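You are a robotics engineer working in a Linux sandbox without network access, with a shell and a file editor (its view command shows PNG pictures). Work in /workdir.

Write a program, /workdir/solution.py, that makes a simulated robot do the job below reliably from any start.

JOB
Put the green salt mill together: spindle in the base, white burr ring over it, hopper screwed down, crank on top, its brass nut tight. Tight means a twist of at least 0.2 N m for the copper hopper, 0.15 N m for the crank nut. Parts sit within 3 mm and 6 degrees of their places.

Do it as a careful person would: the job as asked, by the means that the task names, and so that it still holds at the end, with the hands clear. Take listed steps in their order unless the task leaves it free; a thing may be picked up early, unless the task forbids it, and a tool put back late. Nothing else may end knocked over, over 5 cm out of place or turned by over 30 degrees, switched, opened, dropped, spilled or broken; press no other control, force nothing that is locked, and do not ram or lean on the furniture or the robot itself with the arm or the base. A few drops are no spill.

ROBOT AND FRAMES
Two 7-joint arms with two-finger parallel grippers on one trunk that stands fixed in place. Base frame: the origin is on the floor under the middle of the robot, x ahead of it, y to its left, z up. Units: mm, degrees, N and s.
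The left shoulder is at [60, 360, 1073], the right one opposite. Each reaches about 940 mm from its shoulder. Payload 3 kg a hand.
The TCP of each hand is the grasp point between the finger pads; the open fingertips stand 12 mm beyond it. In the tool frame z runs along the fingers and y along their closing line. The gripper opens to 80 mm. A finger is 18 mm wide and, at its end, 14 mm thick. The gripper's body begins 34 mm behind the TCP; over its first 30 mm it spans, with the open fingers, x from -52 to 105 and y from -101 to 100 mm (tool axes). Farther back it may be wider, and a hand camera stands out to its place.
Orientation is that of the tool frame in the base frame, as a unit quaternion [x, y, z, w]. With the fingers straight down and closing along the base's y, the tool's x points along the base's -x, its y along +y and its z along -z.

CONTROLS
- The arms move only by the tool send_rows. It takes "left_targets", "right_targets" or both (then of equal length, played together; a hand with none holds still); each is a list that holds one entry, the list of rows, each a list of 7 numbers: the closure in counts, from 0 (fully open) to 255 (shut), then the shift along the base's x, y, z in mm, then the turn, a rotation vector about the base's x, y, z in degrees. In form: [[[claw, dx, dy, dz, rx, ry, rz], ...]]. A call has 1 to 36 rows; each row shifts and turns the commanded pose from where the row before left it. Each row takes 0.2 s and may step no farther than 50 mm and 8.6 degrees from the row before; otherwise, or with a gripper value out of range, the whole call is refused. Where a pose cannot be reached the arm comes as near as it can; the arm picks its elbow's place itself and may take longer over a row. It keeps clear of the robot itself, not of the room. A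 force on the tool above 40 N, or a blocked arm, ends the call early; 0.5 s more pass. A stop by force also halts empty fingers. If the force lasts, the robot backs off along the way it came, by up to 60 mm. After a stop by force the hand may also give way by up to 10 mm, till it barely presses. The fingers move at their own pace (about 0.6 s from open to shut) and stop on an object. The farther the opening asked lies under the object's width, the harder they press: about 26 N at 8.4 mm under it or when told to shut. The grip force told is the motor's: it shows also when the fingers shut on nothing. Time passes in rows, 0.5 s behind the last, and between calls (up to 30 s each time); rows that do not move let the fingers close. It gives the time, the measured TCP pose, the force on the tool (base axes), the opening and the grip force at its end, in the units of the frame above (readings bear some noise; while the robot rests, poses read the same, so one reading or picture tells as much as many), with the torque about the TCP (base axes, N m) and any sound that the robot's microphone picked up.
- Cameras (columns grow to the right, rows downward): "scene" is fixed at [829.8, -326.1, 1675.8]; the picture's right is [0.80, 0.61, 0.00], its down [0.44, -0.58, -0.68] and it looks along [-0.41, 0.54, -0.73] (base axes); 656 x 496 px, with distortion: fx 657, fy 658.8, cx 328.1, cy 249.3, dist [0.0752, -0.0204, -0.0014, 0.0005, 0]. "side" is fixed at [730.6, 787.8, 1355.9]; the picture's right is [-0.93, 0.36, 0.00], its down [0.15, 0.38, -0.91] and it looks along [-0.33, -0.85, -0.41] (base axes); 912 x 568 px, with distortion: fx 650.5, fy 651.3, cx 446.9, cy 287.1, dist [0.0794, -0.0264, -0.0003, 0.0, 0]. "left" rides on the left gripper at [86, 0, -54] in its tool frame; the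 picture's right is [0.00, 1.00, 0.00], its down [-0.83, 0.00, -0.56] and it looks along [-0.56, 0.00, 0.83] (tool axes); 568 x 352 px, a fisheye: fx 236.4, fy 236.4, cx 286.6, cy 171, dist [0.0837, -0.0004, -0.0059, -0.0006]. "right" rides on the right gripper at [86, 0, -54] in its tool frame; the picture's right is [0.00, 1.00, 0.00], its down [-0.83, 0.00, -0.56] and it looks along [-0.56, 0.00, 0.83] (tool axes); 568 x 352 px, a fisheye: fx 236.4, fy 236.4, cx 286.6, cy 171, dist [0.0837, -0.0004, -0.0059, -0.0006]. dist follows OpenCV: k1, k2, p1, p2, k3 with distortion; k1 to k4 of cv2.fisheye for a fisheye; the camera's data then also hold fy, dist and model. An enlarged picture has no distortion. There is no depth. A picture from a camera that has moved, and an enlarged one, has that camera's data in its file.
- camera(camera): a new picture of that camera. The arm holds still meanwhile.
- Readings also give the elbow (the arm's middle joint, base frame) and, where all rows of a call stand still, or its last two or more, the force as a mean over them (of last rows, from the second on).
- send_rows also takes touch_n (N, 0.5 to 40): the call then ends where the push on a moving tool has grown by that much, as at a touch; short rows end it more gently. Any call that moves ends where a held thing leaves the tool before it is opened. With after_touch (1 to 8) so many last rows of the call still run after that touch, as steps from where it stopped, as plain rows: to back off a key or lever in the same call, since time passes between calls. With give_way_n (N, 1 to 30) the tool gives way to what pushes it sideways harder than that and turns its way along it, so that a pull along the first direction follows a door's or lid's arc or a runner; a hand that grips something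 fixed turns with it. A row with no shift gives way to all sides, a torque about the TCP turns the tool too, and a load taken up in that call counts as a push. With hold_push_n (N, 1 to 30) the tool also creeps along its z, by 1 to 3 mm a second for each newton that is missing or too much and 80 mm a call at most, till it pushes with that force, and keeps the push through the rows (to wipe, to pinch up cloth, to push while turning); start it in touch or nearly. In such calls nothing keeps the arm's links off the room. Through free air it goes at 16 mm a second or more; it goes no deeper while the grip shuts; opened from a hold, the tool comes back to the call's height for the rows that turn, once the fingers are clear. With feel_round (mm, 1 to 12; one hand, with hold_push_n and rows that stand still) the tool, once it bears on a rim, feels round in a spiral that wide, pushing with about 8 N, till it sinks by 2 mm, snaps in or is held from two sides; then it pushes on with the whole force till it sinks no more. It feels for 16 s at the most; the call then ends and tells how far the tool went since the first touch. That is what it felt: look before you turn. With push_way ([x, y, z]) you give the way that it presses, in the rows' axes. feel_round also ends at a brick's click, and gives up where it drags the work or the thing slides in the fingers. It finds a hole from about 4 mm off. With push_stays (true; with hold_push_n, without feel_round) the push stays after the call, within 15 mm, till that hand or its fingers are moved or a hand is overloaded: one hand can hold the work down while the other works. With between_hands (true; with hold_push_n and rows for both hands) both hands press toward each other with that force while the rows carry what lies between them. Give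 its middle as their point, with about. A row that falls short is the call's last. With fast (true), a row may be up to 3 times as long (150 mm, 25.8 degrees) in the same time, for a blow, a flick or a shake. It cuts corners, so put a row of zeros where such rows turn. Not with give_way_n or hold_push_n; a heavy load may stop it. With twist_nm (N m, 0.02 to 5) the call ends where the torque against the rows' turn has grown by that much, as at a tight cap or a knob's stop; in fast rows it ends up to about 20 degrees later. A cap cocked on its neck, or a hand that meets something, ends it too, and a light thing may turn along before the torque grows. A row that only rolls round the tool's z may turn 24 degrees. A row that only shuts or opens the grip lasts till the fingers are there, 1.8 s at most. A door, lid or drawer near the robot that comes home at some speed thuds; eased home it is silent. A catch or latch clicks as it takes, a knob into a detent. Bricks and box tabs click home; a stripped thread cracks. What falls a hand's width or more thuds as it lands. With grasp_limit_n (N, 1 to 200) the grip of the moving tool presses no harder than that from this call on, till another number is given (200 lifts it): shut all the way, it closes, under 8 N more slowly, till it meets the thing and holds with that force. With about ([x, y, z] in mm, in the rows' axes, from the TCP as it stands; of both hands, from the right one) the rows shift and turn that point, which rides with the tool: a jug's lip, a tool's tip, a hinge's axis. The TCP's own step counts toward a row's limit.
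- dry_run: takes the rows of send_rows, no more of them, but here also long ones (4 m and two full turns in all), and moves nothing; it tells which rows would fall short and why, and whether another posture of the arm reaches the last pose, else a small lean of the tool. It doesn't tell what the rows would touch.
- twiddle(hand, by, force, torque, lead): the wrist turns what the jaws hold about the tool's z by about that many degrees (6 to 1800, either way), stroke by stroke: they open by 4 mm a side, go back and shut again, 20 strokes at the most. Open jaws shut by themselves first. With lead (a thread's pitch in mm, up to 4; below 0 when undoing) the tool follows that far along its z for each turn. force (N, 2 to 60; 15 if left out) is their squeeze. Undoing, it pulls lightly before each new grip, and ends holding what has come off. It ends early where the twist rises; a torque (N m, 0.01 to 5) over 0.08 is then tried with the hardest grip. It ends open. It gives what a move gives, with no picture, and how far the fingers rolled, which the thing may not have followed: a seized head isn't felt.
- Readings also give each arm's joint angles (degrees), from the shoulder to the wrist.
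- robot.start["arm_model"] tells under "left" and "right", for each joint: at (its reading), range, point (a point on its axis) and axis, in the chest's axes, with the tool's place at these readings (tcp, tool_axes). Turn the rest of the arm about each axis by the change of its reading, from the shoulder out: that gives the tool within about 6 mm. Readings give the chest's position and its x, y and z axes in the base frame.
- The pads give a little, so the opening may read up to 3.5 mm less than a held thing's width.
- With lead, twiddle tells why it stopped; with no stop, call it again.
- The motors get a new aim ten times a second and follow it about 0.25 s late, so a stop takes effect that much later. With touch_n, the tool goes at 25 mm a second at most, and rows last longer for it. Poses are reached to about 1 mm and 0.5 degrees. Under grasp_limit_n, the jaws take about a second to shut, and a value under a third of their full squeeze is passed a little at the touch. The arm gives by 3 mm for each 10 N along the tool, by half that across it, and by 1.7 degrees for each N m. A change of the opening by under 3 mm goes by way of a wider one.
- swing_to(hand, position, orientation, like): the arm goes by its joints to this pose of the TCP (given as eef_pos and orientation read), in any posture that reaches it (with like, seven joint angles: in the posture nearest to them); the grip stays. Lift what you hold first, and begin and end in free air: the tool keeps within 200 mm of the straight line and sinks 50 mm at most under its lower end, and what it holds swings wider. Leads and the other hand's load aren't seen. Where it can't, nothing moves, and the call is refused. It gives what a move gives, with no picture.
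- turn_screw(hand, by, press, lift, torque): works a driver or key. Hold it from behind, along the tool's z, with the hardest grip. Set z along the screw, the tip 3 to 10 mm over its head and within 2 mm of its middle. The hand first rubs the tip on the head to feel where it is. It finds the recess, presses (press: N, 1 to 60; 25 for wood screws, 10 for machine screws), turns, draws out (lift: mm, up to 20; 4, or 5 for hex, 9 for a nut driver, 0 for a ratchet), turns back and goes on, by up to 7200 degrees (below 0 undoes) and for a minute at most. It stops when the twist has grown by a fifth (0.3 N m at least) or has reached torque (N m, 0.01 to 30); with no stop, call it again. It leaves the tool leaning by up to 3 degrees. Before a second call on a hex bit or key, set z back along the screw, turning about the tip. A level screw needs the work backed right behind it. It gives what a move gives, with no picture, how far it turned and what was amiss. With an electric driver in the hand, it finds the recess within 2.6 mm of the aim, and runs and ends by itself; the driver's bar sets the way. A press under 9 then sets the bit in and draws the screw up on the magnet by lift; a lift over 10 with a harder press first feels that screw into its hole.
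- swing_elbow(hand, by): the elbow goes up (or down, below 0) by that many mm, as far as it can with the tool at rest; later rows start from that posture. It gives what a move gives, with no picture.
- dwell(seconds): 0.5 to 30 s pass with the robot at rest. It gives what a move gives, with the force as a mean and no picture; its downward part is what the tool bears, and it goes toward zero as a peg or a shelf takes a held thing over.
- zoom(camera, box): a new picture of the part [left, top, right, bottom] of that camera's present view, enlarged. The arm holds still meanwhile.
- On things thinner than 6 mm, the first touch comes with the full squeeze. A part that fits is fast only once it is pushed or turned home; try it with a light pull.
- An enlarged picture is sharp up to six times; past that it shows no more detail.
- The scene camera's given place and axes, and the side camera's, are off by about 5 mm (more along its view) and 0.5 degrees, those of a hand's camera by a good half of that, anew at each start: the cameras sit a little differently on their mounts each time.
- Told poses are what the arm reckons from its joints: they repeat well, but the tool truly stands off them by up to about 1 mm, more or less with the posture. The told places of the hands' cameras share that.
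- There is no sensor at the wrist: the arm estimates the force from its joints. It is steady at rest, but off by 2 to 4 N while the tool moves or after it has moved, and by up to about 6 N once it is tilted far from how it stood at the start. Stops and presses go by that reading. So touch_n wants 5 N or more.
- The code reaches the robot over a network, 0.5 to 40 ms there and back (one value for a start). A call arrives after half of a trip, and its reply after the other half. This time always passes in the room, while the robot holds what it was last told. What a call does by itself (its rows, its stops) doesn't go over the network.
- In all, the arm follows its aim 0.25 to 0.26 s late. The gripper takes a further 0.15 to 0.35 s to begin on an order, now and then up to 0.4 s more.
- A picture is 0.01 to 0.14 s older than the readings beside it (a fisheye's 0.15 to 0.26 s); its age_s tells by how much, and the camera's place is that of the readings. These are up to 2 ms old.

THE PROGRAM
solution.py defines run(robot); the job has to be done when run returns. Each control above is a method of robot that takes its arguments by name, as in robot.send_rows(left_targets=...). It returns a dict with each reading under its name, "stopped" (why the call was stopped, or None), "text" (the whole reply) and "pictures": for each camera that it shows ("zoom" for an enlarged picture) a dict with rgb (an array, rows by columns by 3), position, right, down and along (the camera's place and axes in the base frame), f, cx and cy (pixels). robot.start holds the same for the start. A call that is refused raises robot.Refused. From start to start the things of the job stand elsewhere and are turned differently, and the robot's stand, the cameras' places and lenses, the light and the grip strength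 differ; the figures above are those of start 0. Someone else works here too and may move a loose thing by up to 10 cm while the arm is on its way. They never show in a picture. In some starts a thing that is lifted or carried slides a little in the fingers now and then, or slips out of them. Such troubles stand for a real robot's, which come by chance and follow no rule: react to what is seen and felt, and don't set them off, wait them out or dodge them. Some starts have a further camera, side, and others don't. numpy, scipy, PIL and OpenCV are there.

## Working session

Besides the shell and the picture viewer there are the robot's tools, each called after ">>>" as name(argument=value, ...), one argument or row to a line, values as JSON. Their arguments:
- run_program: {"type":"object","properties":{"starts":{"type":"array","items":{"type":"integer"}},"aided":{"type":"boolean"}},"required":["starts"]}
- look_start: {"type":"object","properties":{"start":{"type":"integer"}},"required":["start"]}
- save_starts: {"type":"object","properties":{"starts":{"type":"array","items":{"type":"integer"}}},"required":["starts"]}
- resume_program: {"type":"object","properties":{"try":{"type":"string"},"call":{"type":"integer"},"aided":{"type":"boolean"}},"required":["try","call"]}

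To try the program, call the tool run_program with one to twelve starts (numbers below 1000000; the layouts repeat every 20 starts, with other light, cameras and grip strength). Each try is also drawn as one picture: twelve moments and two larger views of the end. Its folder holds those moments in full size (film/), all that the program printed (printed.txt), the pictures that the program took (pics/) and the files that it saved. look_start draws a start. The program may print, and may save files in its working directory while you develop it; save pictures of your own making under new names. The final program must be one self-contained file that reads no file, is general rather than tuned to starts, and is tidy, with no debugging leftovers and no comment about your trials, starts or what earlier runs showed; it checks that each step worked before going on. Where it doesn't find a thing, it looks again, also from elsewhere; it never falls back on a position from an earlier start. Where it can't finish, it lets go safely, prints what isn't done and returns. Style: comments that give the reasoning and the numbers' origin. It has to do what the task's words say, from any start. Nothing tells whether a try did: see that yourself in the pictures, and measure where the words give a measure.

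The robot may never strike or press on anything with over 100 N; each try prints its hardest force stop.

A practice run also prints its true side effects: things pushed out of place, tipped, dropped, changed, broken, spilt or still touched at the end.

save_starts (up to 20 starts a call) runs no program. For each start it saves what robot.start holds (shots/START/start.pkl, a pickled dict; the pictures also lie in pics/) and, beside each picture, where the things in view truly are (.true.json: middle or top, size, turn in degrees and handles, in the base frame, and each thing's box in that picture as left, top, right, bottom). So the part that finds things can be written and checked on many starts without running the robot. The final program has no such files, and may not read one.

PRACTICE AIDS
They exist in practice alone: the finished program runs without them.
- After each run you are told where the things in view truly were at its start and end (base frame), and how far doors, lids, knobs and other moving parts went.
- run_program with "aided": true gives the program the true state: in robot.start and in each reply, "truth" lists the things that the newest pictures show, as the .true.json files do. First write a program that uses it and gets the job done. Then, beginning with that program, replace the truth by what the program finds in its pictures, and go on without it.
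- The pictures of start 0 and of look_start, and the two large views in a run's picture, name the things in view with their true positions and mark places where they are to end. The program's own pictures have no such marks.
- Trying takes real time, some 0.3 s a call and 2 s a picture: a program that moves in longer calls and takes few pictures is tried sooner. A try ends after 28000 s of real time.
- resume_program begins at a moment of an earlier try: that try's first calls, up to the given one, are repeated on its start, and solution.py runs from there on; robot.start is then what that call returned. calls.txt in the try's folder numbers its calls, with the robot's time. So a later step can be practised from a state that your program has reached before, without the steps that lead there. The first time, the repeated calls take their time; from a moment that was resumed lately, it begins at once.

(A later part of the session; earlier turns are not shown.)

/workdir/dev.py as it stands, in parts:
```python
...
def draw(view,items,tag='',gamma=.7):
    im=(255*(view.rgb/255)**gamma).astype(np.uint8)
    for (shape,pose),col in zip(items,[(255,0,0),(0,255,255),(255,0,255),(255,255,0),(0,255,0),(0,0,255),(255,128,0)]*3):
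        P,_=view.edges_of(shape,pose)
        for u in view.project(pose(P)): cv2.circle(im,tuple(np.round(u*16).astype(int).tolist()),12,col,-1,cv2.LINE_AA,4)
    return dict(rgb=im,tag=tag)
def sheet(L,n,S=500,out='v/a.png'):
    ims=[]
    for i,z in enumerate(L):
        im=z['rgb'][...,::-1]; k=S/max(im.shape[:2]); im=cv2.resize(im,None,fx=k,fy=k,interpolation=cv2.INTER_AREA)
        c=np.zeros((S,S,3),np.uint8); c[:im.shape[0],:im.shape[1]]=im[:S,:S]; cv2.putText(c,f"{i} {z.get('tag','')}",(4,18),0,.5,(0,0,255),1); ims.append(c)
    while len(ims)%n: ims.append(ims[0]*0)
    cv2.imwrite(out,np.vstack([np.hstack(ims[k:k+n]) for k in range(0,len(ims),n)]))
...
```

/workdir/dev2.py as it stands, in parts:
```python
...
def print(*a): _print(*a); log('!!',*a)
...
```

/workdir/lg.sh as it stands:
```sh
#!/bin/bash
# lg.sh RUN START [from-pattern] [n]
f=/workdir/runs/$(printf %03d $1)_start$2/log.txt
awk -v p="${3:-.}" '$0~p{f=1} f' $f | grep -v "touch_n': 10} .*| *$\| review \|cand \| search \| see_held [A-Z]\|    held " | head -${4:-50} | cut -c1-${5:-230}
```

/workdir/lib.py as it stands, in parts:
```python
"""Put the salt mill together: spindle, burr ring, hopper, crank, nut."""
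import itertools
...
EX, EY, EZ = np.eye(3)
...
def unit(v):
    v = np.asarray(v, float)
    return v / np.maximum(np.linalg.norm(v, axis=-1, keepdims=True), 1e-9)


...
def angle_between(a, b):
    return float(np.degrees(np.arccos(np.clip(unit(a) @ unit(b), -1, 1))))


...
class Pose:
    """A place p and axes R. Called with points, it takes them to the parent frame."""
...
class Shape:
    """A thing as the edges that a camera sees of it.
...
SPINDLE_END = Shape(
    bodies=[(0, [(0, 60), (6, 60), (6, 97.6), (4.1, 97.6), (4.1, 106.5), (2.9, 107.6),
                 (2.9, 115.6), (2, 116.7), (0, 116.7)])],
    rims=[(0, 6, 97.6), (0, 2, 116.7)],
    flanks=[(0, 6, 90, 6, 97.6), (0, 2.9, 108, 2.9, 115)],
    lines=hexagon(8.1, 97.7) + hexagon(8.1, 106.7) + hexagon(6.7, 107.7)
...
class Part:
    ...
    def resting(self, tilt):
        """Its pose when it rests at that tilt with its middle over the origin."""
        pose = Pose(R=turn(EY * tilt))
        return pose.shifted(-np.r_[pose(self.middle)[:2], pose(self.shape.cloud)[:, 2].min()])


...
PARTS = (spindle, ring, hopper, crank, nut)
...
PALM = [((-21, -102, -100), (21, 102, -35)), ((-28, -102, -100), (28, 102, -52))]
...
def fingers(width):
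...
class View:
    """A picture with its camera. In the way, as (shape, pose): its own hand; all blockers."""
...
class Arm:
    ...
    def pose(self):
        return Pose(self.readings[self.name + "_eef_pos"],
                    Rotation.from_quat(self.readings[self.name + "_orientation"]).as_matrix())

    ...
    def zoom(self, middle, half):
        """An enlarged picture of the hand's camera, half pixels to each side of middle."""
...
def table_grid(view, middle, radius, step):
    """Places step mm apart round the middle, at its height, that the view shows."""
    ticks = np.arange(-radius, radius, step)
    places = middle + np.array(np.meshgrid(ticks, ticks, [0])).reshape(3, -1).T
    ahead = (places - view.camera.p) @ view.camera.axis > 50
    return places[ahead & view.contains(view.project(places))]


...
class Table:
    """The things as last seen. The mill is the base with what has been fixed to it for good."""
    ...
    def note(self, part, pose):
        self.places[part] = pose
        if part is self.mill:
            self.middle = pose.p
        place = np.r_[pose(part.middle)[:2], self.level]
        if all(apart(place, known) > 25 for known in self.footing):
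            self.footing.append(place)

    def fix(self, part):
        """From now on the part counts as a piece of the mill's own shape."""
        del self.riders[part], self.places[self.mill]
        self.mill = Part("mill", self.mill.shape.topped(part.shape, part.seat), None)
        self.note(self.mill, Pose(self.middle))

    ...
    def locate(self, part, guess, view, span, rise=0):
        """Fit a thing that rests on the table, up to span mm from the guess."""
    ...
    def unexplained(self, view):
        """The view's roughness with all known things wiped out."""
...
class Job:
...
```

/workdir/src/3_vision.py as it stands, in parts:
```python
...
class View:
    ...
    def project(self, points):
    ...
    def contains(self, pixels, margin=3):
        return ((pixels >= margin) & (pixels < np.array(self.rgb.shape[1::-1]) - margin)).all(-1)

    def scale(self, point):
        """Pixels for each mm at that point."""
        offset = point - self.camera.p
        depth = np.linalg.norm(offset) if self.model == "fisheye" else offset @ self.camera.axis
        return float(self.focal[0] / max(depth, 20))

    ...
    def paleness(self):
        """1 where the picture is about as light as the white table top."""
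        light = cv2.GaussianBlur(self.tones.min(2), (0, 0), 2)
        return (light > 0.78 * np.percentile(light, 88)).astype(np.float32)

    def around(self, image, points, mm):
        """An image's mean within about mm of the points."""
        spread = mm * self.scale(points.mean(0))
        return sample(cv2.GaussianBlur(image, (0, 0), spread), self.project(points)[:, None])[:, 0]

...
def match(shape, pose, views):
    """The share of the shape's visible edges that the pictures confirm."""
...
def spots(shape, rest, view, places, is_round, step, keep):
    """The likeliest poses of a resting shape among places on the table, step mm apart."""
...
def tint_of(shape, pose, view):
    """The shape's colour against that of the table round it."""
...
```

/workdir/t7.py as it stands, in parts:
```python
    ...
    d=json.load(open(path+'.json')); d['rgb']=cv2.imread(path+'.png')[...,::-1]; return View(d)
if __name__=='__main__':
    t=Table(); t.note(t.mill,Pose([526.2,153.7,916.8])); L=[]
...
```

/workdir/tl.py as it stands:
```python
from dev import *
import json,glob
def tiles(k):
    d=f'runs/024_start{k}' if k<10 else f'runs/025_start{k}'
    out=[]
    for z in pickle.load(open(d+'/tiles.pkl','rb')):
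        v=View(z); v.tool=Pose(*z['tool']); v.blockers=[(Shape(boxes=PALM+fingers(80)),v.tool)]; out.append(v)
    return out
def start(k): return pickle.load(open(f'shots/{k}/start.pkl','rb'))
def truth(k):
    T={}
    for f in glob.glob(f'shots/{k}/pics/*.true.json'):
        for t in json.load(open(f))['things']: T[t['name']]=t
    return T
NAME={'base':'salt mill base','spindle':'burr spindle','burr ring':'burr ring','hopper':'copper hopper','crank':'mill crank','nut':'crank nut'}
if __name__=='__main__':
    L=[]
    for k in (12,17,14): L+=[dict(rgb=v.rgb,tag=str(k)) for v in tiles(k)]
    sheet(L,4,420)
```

```bash
cd /workdir && ./lg.sh 33 3 "mount crank" 30 190 | grep -v "see_rider\|drawer"; grep -n "cand crank\|review CRANK\|search CRANK" runs/033_start3/log.txt | cut -c1-170 | head; cat dev.py | head -40
```

```text
[402.1 cpu 32] mount crank
[402.1 cpu 32] pick crank
[402.1 cpu 32] plan_grasp crank
    -> right [552.9, 40.8, 931.0] yaw -5 tilt -0
[408.2 cpu 33] plan_grasp crank
    -> right [552.5, 38.8, 930.8] yaw -6 tilt -0
    fit#72 see_loose CRANK [552.0, 38.5, 917.7] ax[0.0, 0.0] up yaw-5.4 s=0.80 moved [-0.5, -0.3, 0.4]
    [429.9] right send_rows {'touch_n': 7} -> [551.4, 38.9, 930.9] yaw -5 tilt 0 w=38.4 gf=0.2 F=[0.5, 0.3, 0.6] Tz=-0.15 | 
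    [431.4] right send_rows {'grasp_limit_n': 200} -> [551.5, 39.0, 930.7] yaw -5 tilt 0 w=21.8 gf=35.7 F=[0.5, -1.0, 1.8] Tz=-0.11 | 
[432.5 cpu 33] insert right
[442.6 cpu 33] see_held right
    truth [('crank', [683.0, -87.0, 1117.0], -14.0, 1)]
  HELD crank true-est [-0.4, 0.5, 1.3] true-prior [0.1, 0.5, 0.7] tilt true 1 est 0.3
    fit#79 see_mill MILL [644.5, -76.8, 917.5] ax[0.0, 0.0] up yaw0.0 s=0.78 moved [0.1, 1.0, 0.3]
    fit#80 see_spindle_end SPINDLE_END [644.3, -76.8, 960.2] ax[0.0, 0.0] up yaw-10.0 s=0.82 moved [-0.2, -0.1, -0.3]
    [464.6] right send_rows {'touch_n': 6} -> [644.3, -76.6, 1070.8] yaw -10 tilt 1 w=21.8 gf=36.1 F=[-0.1, -1.0, -0.1] Tz=-0.09 | stopped in row 19 (right hand): the force on the tool chang
[467.2 cpu 36] check_seat crank
    truth [('spindle', [644.0, -77.0, 1019.0], -129.0, 1), ('crank', [686.0, -84.0, 1073.0], -9.0, 6)]
    fit#81 see_mill MILL [644.6, -76.8, 917.5] ax[0.0, 0.0] up yaw0.0 s=0.79 moved [0.1, -0.0, 0.1]
[470.4 cpu 38] plan_grasp crank
!! crank: no hand gets at the crank
[470.4 cpu 38] recover
[470.4 cpu 38] check_seat crank
    fit#85 see_mill MILL [644.6, -76.8, 917.3] ax[0.0, 0.0] up yaw0.0 s=0.79 moved [-0.0, 0.0, -0.3]
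10:    cand crank tilt 0: [(0.85, [554.0, 39.0])] 5.0s
18:    fit#6 review CRANK [552.2, 41.3, 918.0] ax[0.0, 0.0] up yaw-4.6 s=0.81 moved [-1.5, 2.6, 0.0]
111:    fit#43 review CRANK [552.9, 40.8, 917.4] ax[0.0, 0.0] up yaw-4.8 s=0.80 moved [0.6, -0.5, 0.0]
167:    fit#69 review CRANK [552.5, 38.8, 917.2] ax[0.0, 0.0] up yaw-5.5 s=0.89 moved [-0.4, -2.0, 0.0]
from lib import *
import pickle
K0=Pose([-.86,.94,.81],turn([.2,-.12,-.17]).T)
def V0(z):
    v=View(z); v.camera=v.camera@K0; return v
def draw(view,items,tag='',gamma=.7):
    im=(255*(view.rgb/255)**gamma).astype(np.uint8)
    for (shape,pose),col in zip(items,[(255,0,0),(0,255,255),(255,0,255),(255,255,0),(0,255,0),(0,0,255),(255,128,0)]*3):
        P,_=view.edges_of(shape,pose)
        for u in view.project(pose(P)): cv2.circle(im,tuple(np.round(u*16).astype(int).tolist()),12,col,-1,cv2.LINE_AA,4)
    return dict(rgb=im,tag=tag)
def sheet(L,n,S=500,out='v/a.png'):
    ims=[]
    for i,z in enumerate(L):
        im=z['rgb'][...,::-1]; k=S/max(im.shape[:2]); im=cv2.resize(im,None,fx=k,fy=k,interpolation=cv2.INTER_AREA)
        c=np.zeros((S,S,3),np.uint8); c[:im.shape[0],:im.shape[1]]=im[:S,:S]; cv2.putText(c,f"{i} {z.get('tag','')}",(4,18),0,.5,(0,0,255),1); ims.append(c)
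    while len(ims)%n: ims.append(ims[0]*0)
    cv2.imwrite(out,np.vstack([np.hstack(ims[k:k+n]) for k in range(0,len(ims),n)]))
def tune(make,x0,views,pose_of,ws=(1,.7,.5,.4,.3,.3),sig=1.):
    """fit shape params: make(x)->Shape, pose_of(x,view)->Pose"""
    x=np.array(x0,float)
    for w in ws:
        A=[];B=[]
        for v in views:
            sh=make(x,v); po=pose_of(x,v); P,T=v.edges_of(sh,po); 
            if len(P)<3: continue
            P=po(P); n=v.normals(P,T@po.R.T); u=v.project(P); d,wt=v.nearest_edges(u,n,max(2,round(w*v.scale(P.mean(0)))))
            J=[]
            for e in np.eye(len(x)):
                s2=make(x+.05*e,v); p2=pose_of(x+.05*e,v); s2.bodies=[]; s2.boxes=[]; Q,_=s2.edges(p2,v.camera.p); Q=p2(Q)
                j=np.linalg.norm(P[:,None]-Q[None],axis=2).argmin(1); J.append(((v.project(Q[j])-u)*n).sum(1)/.05)
            A.append(np.array(J).T*np.sqrt(wt)[:,None]); B.append(d*np.sqrt(wt))
        A=np.vstack(A);B=np.hstack(B); m=np.zeros(len(x))
        for it in range(10):
            W=1/np.sqrt(1+(A@m-B)**2); m=np.linalg.lstsq(np.vstack([A*W[:,None],np.eye(len(x))/sig]),np.r_[B*W,(x0-x)/sig],rcond=None)[0]
        x=x+m
    return x
```

```bash
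cd /workdir && grep -n "see_rider CRANK" runs/033_start3/log.txt | cut -c1-170 | head -20; cat > off.py <<'EOF'
"""Offline replay of see_* records."""
from dev import *
import lib, glob, sys, time, json
BYNAME={p.name:p for p in PARTS}; KEY={'burr ring':'ring'}
class FakeArm:
    def __init__(s,r):
        s.r=r; s.name=r['arm']; s.part=r['part'] and BYNAME[r['part']]; s.held=r['part'] and Pose(*r['held']); s.width=r['width']; s.pose=Pose(*r['pose'])
    def look(s,*a):
        r=s.r; v=View(dict(rgb=cv2.imdecode(r['png'],1),position=r['camera'][0],right=r['camera'][1][:,0],down=r['camera'][1][:,1],along=r['camera'][1][:,2],f=r['focal'][0],fy=r['focal'][1],cx=r['centre'][0],cy=r['centre'][1]))
        v.tool=Pose(*r['tool']); v.hand=[(Shape(boxes=PALM+fingers(s.width)),v.tool)]
        if s.part: v.hand.append((s.part.shape,v.tool@s.held))
        s.view=v; return v
def load(f):
    r=pickle.load(open(f,'rb')); j=Job.__new__(Job); t=j.table=Table(); t.note(t.mill,Pose(r['middle']))
    for p in (ring,hopper)[:r['nfixed']]: t.riders[p]=None; t.fix(p)
    for k,v in r['places'].items():
        if k!='mill': t.places[BYNAME[k]]=Pose(*v)
    t.riders={BYNAME[k]:Pose(*v) for k,v in r['riders'].items()}
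    a=FakeArm(r); j.arms=[a,a]; j.done=[]; j.look_round=lambda *a:None
    return r,j,a
SC=[]
_fit=lib.fit
def fit2(*a,**k):
    p,s=_fit(*a,**k); SC.append((p,s)); return p,s
lib.fit=fit2
def replay(f):
    r,j,a=load(f); m=r['method']; SC.clear(); args=[BYNAME[n] for n in r['args']]; err=''
    try: out=getattr(j,m)(a,*args)
    except Trouble as e: out=None; err=str(e)
    t=j.table; part=args[0] if args else a.part if m=='see_held' else spindle if m=='see_spindle_end' else t.mill
    shape=SPINDLE_END if m=='see_spindle_end' else part.shape
    if err or out is False: pose=SC[-1][0]
    else: pose={'see_held':lambda:a.view.tool@a.held,'see_mill':lambda:t.places[t.mill],'see_rider':lambda:Pose(t.middle)@out}.get(m,lambda:out)()
    score=next((s for p,s in SC[::-1] if np.allclose(p.p,pose.p,atol=1e-3)),-1)
    tr=r['truth'].get('base' if part is t.mill else KEY.get(part.name,part.name))
    e=np.array(tr['centre'])-pose(EZ*35 if part is t.mill else part.middle) if tr else np.full(3,np.nan)
    R=Pose(*r['tool']).R; ex=unit(R[:,0]*(1,1,0)); ey=np.cross(EZ,ex)
    return dict(f=f,m=m,part=part.name,e=np.array([e@ex,e@ey,e[2]]),tilt=(tr or {}).get('tilt'),est=angle_between(pose.axis,EZ),score=score,err=err,view=a.view,shape=shape,pose=pose,all=[round(s,2) for _,s in SC])
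def files(method,part=None,runs='runs/*'):
    out=[]
    for f in sorted(glob.glob(runs+'/see_*.pkl')):
        if f not in IDX: r=pickle.load(open(f,'rb')); IDX[f]=[r['method'],(r['args'] or [r['part']])[0]]
        if IDX[f][0]==method and part in (None,IDX[f][1]): out.append(f)
    json.dump(IDX,open('idx.json','w')); return out
try: IDX=json.load(open('idx.json'))
except Exception: IDX={}
def line(o): return f"{o['f'][5:-4].replace('_start','/').replace('/see_',':')} {o['part']:8s} e={np.round(o['e'],1).tolist()} tilt {o['tilt']}/{o['est']:.1f} s={o['score']:.2f} {o['all']} {o['err']}"
if __name__=='__main__':
    part=sys.argv[2] if len(sys.argv)>2 and sys.argv[2]!='-' else None
    L=[]
    for f in files(sys.argv[1],part and {'ring':'burr ring'}.get(part,part),'runs/'+(sys.argv[3] if len(sys.argv)>3 else '*')):
        o=replay(f); print(line(o))
        if len(L)<12: L.append(draw(o['view'],[(o['shape'],o['pose'])],o['f'][5:-4]))
    sheet(L,4,450)
EOF
python3 off.py see_loose; python3 off.py see_rider crank
```

```text
197:    fit#82 see_rider CRANK [644.6, -76.8, 1058.1] ax[0.0, 0.0] up yaw-9.9 s=0.64 moved [0.0, 0.0, 0.0]
198:    fit#83 see_rider CRANK [645.1, -77.0, 1057.1] ax[7.5, -1.3] up yaw-9.6 s=0.67 moved [0.5, -0.2, -1.1]
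199:    fit#84 see_rider CRANK [648.7, -77.2, 1051.8] ax[1.5, -0.3] up yaw-9.9 s=0.74 moved [4.1, -0.4, -12.3]
206:    fit#86 see_rider CRANK [644.6, -76.8, 1051.5] ax[0.0, 0.0] up yaw-9.6 s=0.62 moved [-0.0, 0.0, 0.0]
207:    fit#87 see_rider CRANK [645.1, -76.9, 1050.2] ax[-1.5, 0.3] up yaw-9.6 s=0.65 moved [0.5, -0.1, -1.3]
208:    fit#88 see_rider CRANK [645.5, -77.1, 1053.5] ax[13.5, -1.9] up yaw-9.8 s=0.67 moved [0.9, -0.3, -4.1]
215:    fit#90 see_rider CRANK [644.6, -76.8, 1050.2] ax[0.0, 0.0] up yaw-9.6 s=0.63 moved [0.0, 0.0, 0.0]
216:    fit#91 see_rider CRANK [645.0, -76.9, 1049.8] ax[-2.1, 0.3] up yaw-9.6 s=0.66 moved [0.5, -0.1, -0.4]
217:    fit#92 see_rider CRANK [649.3, -78.0, 1042.2] ax[-6.4, 1.2] up yaw-9.3 s=0.72 moved [4.7, -1.2, -14.1]
224:    fit#94 see_rider CRANK [644.6, -76.8, 1049.8] ax[0.0, 0.0] up yaw-9.6 s=0.64 moved [0.0, 0.0, 0.0]
225:    fit#95 see_rider CRANK [645.0, -76.9, 1049.3] ax[-2.4, 0.4] up yaw-9.6 s=0.64 moved [0.4, -0.1, -0.5]
226:    fit#96 see_rider CRANK [645.2, -77.2, 1056.9] ax[4.3, 0.0] up yaw-9.6 s=0.76 moved [0.6, -0.4, 1.1]
259:    fit#108 see_rider CRANK [643.9, -76.3, 1057.1] ax[0.0, 0.0] up yaw-13.5 s=0.49 moved [0.0, -0.0, 0.0]
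260:    fit#109 see_rider CRANK [644.5, -76.3, 1058.1] ax[4.8, -0.7] up yaw-9.7 s=0.74 moved [0.6, -0.1, 1.0]
261:    fit#110 see_rider CRANK [648.7, -73.2, 1051.8] ax[2.7, 3.7] up yaw-12.2 s=0.73 moved [4.8, 3.1, -11.3]
033/0:001 spindle  e=[-0.8, 0.1, -0.6] tilt 0/0.0 s=0.67 [0.67] 
033/0:006 burr ring e=[-0.3, -0.1, 0.2] tilt 0/0.0 s=0.90 [0.9] 
033/0:011 hopper   e=[0.5, -0.4, 0.5] tilt 0/0.0 s=0.85 [0.85] 
033/0:020 crank    e=[-0.6, -0.1, 0.3] tilt 0/0.0 s=0.76 [0.76] 
033/0:029 nut      e=[-1.6, 0.6, -1.9] tilt 0/90.0 s=0.53 [0.53] the nut is no longer there
033/0:030 nut      e=[-1.6, 0.5, -2.0] tilt 0/90.0 s=0.48 [0.48] the nut is no longer there
033/0:031 nut      e=[-0.4, -0.1, -0.4] tilt 0/0.0 s=0.95 [0.95] 
033/1:001 spindle  e=[0.8, -0.3, -0.1] tilt 0/0.0 s=0.55 [0.55] 
033/3:001 spindle  e=[0.7, 0.7, 0.6] tilt 0/0.0 s=0.69 [0.69] 
033/3:006 burr ring e=[-0.5, -0.0, 0.5] tilt 0/0.0 s=0.75 [0.75] 
033/3:013 hopper   e=[0.4, 0.0, 0.5] tilt 0/0.0 s=0.87 [0.87] 
033/3:022 crank    e=[-0.0, -0.3, 0.3] tilt 0/0.0 s=0.80 [0.8] 
033/3:034 nut      e=[0.7, 0.2, 0.1] tilt 0/0.0 s=0.87 [0.87] 
033/4:001 spindle  e=[0.1, 0.2, -0.4] tilt 0/0.0 s=0.69 [0.69] 
033/4:006 burr ring e=[0.3, 0.1, -0.1] tilt 0/0.0 s=0.74 [0.74] 
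033/4:019 burr ring e=[0.2, -0.1, -0.0] tilt 0/0.0 s=0.78 [0.78] 
033/4:022 burr ring e=[-0.7, 0.4, -0.3] tilt 0/0.0 s=0.77 [0.77] 
033/0:028 crank    e=[-0.1, -0.2, 1.0] tilt 5/4.7 s=0.74 [0.59, 0.74, 0.72] 
033/0:036 crank    e=[0.2, -0.1, 1.2] tilt 6/4.8 s=0.78 [0.52, 0.78, 0.65] 
033/3:027 crank    e=[2.8, 0.3, 3.3] tilt 6/1.5 s=0.74 [0.64, 0.67, 0.74] 
033/3:029 crank    e=[-1.9, 0.2, 2.7] tilt 6/1.5 s=0.65 [0.62, 0.65, 0.67] 
033/3:031 crank    e=[-2.1, 0.2, 2.7] tilt 6/2.1 s=0.66 [0.63, 0.66, 0.72] 
033/3:033 crank    e=[0.1, 0.1, 0.1] tilt 6/4.3 s=0.76 [0.64, 0.64, 0.76] 
033/3:039 crank    e=[-0.4, 0.3, -0.7] tilt 6/4.8 s=0.74 [0.49, 0.74, 0.73] 
```

View /workdir/v/a.png

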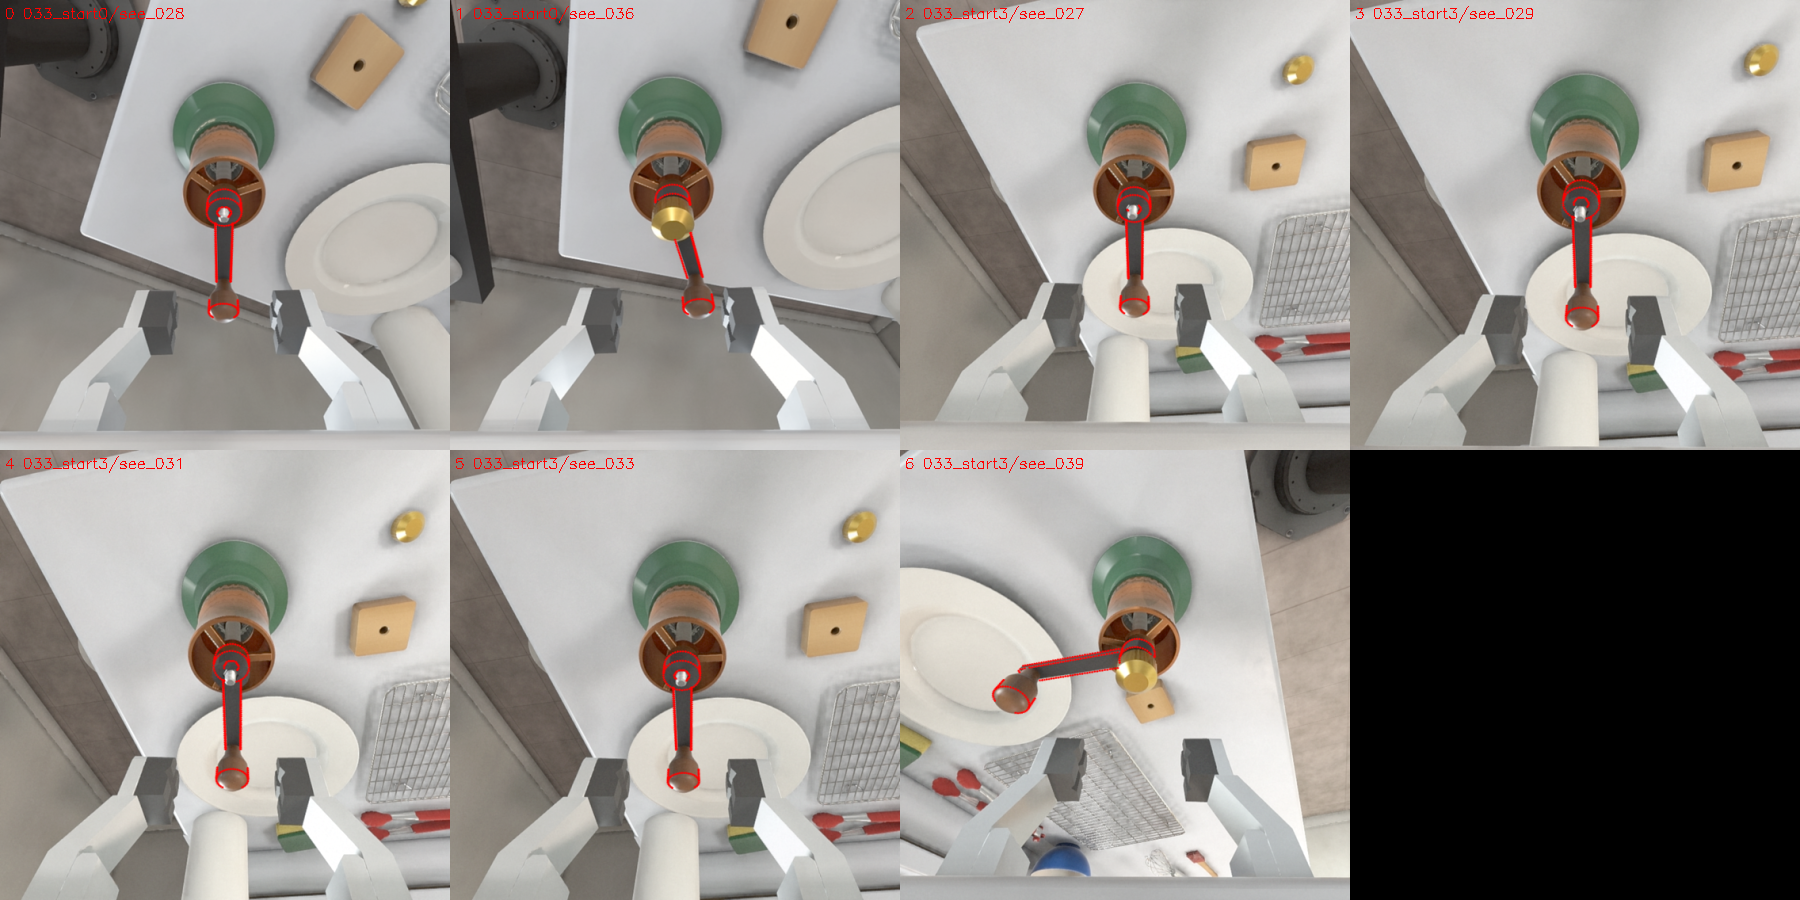

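```bash
cd /workdir && awk '/put_down/{f=1} f' runs/033_start1/log.txt | head -24 | cut -c1-200; awk '/put_down/{f=1} f' runs/032_start0/log.txt | head -22 | cut -c1-200;
```

```text
[111.7 cpu 21] put_down left
    truth [('spindle', [571.0, 173.0, 1067.0], -168.0, 4)]
    truth [('spindle', [510.0, -5.0, 1067.0], 177.0, 4)]
    [123.5] left send_rows {'touch_n': 10} -> [510.1, -9.5, 1031.0] yaw -84 tilt 3 w=11.2 gf=35.9 F=[-0.4, -0.1, -0.4] Tz=0.19 | 
    [125.6] left send_rows {'touch_n': 6} -> [510.2, -9.7, 1022.2] yaw -84 tilt 3 w=11.2 gf=36.5 F=[-0.3, 1.1, 1.2] Tz=-0.12 | stopped in row 8 (left hand): the force on the tool changed by as much as
[127.0 cpu 21] pick spindle
[127.0 cpu 21] plan_grasp spindle
    -> left [509.4, -2.2, 1007.8] yaw -90 tilt -0
    truth [('spindle', [561.0, -47.0, 928.0], -2.0, 96), ('nut', [511.0, -40.0, 926.0], 105.0, 0)]
    fit#33 review RING [491.7, -91.1, 917.4] ax[0.0, 0.0] up yaw-44.9 s=0.85 moved [0.1, -2.3, 0.0]
    fit#34 review BASE [571.1, 63.0, 917.4] ax[0.0, 0.0] up yaw59.2 s=0.77 moved [0.0, -0.0, 0.0]
    fit#35 review HOPPER [595.6, -70.0, 917.4] ax[0.0, 0.0] up yaw-27.1 s=0.84 moved [1.3, -3.5, 0.0]
    fit#36 review SPINDLE [506.0, 3.3, 917.4] ax[0.0, 0.0] up yaw16.0 s=0.08 moved [-3.4, 5.6, 0.0]
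    cand spindle tilt 0: [(0.41, [265.0, -196.0]), (0.4, [243.0, -221.0]), (0.38, [272.0, -188.0]), (0.35, [251.0, -213.0])] 1.2s
    fit#37 search SPINDLE [270.6, -190.0, 917.4] ax[0.0, 0.0] up yaw-131.2 s=0.34 moved [5.1, 5.9, 0.0]
    fit#38 search SPINDLE [246.1, -216.4, 917.4] ax[0.0, 0.0] up yaw-131.2 s=0.31 moved [3.0, 5.1, 0.0]
    fit#39 search SPINDLE [271.5, -188.1, 917.4] ax[0.0, 0.0] up yaw-131.5 s=0.34 moved [-0.5, -0.3, 0.0]
    cand spindle tilt 96.1: [(0.65, [908.0, -222.0]), (0.6, [564.0, 10.0]), (0.56, [799.0, -223.0]), (0.52, [767.0, -224.0])] 3.6s
    fit#40 search SPINDLE [913.4, -219.9, 933.7] ax[-77.3, -11.1] side yaw11.2 s=0.42 moved [5.6, 2.3, 0.0]
    fit#41 search SPINDLE [564.4, 10.0, 933.7] ax[-2.6, -83.4] side yaw87.4 s=0.73 moved [0.4, -0.2, 0.0]
[133.6 cpu 29] plan_grasp spindle
!! spindle: no hand gets at the spindle
[133.6 cpu 29] recover
[133.6 cpu 29] pick spindle
[100.7 cpu 29] put_down left
    truth [('spindle', [522.0, 277.0, 1067.0], -27.0, 4)]
    [108.3] left send_rows {'touch_n': 10} -> [523.1, 276.9, 1015.7] yaw -58 tilt 3 w=11.8 gf=25.9 F=[-0.9, -0.8, 0.0] Tz=0.35 | 
    [110.2] left send_rows {'touch_n': 6} -> [523.3, 276.8, 1006.2] yaw -58 tilt 3 w=11.8 gf=25.9 F=[-1.2, -0.3, 1.8] Tz=0.27 | stopped in row 7 (left hand): the force on the tool changed by as much a
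[111.5 cpu 29] pick spindle
[111.5 cpu 29] plan_grasp spindle
    -> left [519.6, 281.4, 1005.9] yaw -60 tilt -0
    truth [('spindle', [569.0, 218.0, 928.0], 52.0, 96)]
    fit#22 review BASE [525.4, 154.4, 917.7] ax[0.0, 0.0] up yaw80.7 s=0.77 moved [-0.9, 0.2, 0.0]
    fit#23 review HOPPER [587.1, 11.8, 917.7] ax[0.0, 0.0] up yaw-26.2 s=0.82 moved [-0.4, 1.1, 0.0]
    fit#24 review CRANK [433.8, 217.0, 917.7] ax[0.0, 0.0] up yaw-88.6 s=0.85 moved [0.0, 0.3, 0.0]
    fit#25 review RING [507.4, 5.0, 917.7] ax[0.0, 0.0] up yaw-34.2 s=0.65 moved [-4.7, -0.7, 0.0]
    fit#26 review NUT [593.1, 337.3, 929.7] ax[59.9, 30.1] side yaw30.1 s=0.44 moved [0.6, -0.5, 0.0]
    fit#27 review SPINDLE [518.2, 274.3, 917.7] ax[0.0, 0.0] up yaw31.0 s=0.09 moved [-1.4, -7.1, 0.0]
    cand spindle tilt 0: [(0.5, [545.0, 249.0]), (0.44, [956.0, -17.0]), (0.4, [915.0, 14.0]), (0.4, [929.0, 4.0])] 1.4s
    fit#28 search SPINDLE [542.6, 250.4, 917.7] ax[0.0, 0.0] up yaw-55.2 s=0.37 moved [-2.5, 1.0, 0.0]
    fit#29 search SPINDLE [952.5, -14.2, 917.7] ax[0.0, 0.0] up yaw-37.7 s=0.27 moved [-3.1, 2.9, 0.0]
    fit#30 search SPINDLE [914.4, 15.9, 917.7] ax[0.0, 0.0] up yaw-37.6 s=0.27 moved [-1.1, 1.5, 0.0]
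    cand nut tilt 0: [(0.77, [601.0, 341.0])] 0.3s
    fit#31 search NUT [601.3, 340.7, 917.7] ax[0.0, 0.0] up yaw-6.5 s=0.89 moved [0.6, -0.1, 0.0]
    cand spindle tilt 96.1: [(0.71, [533.0, 263.0]), (0.52, [803.0, 284.0]), (0.5, [670.0, 218.0]), (0.48, [658.0, 200.0])] 4.3s
    fit#32 search SPINDLE [532.6, 263.5, 934.0] ax[38.2, -51.1] side yaw128.5 s=0.70 moved [0.0, 0.2, 0.0]
```

```bash
cd /workdir && cat t7.py | head -20; ls runs/033_start0/pics | grep zoom.png | head -8; cat > t9.py <<'EOF'
from tl import *
import time
def pic(path):
    z=json.load(open(path[:-4]+'.json')); z['rgb']=cv2.imread(path)[...,::-1].copy(); return View(z)
fs=sorted(glob.glob('runs/033_start0/pics/*zoom.png'))
for f in fs[3:5]:
    v=pic(f); t=Table(); t.note(t.mill,Pose((526.4,153.6,917)))
    g=Pose((601.5,340,917))
    if not v.contains(v.project(g.p)): continue
    print(f, v.scale(g.p), tint_of(NUT,g,v), t.locate(nut,g,v,6)[1], t.locate(nut,g,v,6)[0].p)
    rest=nut.resting(0); step=min(nut.radius/5,4); places=table_grid(v,t.middle,450,step)
    m=(v.around(t.unexplained(v),places+rest(nut.middle),8)>0.04)&(v.around(v.paleness(),places,nut.radius)>0.15)
    near=np.linalg.norm(places-g.p,axis=1)<4; print(m[near], v.around(v.paleness(),places,nut.radius)[near])
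    for q in spots(NUT,rest,v,places[m],True,step,10): print(np.round(q.p), np.round(tint_of(NUT,q,v),2), round(match(NUT,q,[v]),2))
    sheet([draw(v,[(NUT,g)])],1,700)
EOF
python3 t9.py
```

```text
from tl import *
def pic(path):
    d=json.load(open(path+'.json')); d['rgb']=cv2.imread(path+'.png')[...,::-1]; return View(d)
if __name__=='__main__':
    t=Table(); t.note(t.mill,Pose([526.2,153.7,916.8])); L=[]
    for n in ('018','019'):
        v=pic(f'runs/028_start0/pics/{n}_zoom'); r=t.unexplained(v); L+=[dict(rgb=v.rgb),dict(rgb=np.dstack([r*255]*3).astype(np.uint8))]
        busy=cv2.GaussianBlur(r,(0,0),8*v.scale(t.middle)); print(sample(busy,v.project(np.array([[[494,262,975.]]]))))
        g=table_grid(v,t.middle,450,4)
        for p in spots(SPINDLE,Pose(),v,g,True,4,12): print(np.round(p.p), end=' ')
        print(t.locate(spindle,Pose([494,262,917]),v,4)[1])
    sheet(L,4,450)
003_zoom.png
007_zoom.png
013_zoom.png
017_zoom.png
018_zoom.png
019_zoom.png
021_zoom.png
028_zoom.png
runs/033_start0/pics/018_zoom.png 1.092563795196944 [ 0.18379323 -0.53732917] 0.7050425787745436 [598.16019042 339.43496385 917.        ]
[ True  True  True  True  True] [0.51071763 0.50500464 0.50991046 0.5264345  0.5186944 ]
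[431. 218. 917.] [ 0. -0.] 0.62
[596. 339. 917.] [ 0.2  -0.62] 0.58
[443. 135. 917.] [ 0.28 -0.2 ] 0.55
[490. 259. 917.] [-0.   -0.03] 0.39
[493. 114. 917.] [-0.12 -0.05] 0.42
[587. 330. 917.] [ 0.06 -0.09] 0.31
[771. 486. 917.] [-0.02  0.01] 0.32
[431. 138. 917.] [ 0.05 -0.01] 0.23
[452. 159. 917.] [ 0. -0.] 0.3
[493. 191. 917.] [-0.25 -0.24] 0.28
```

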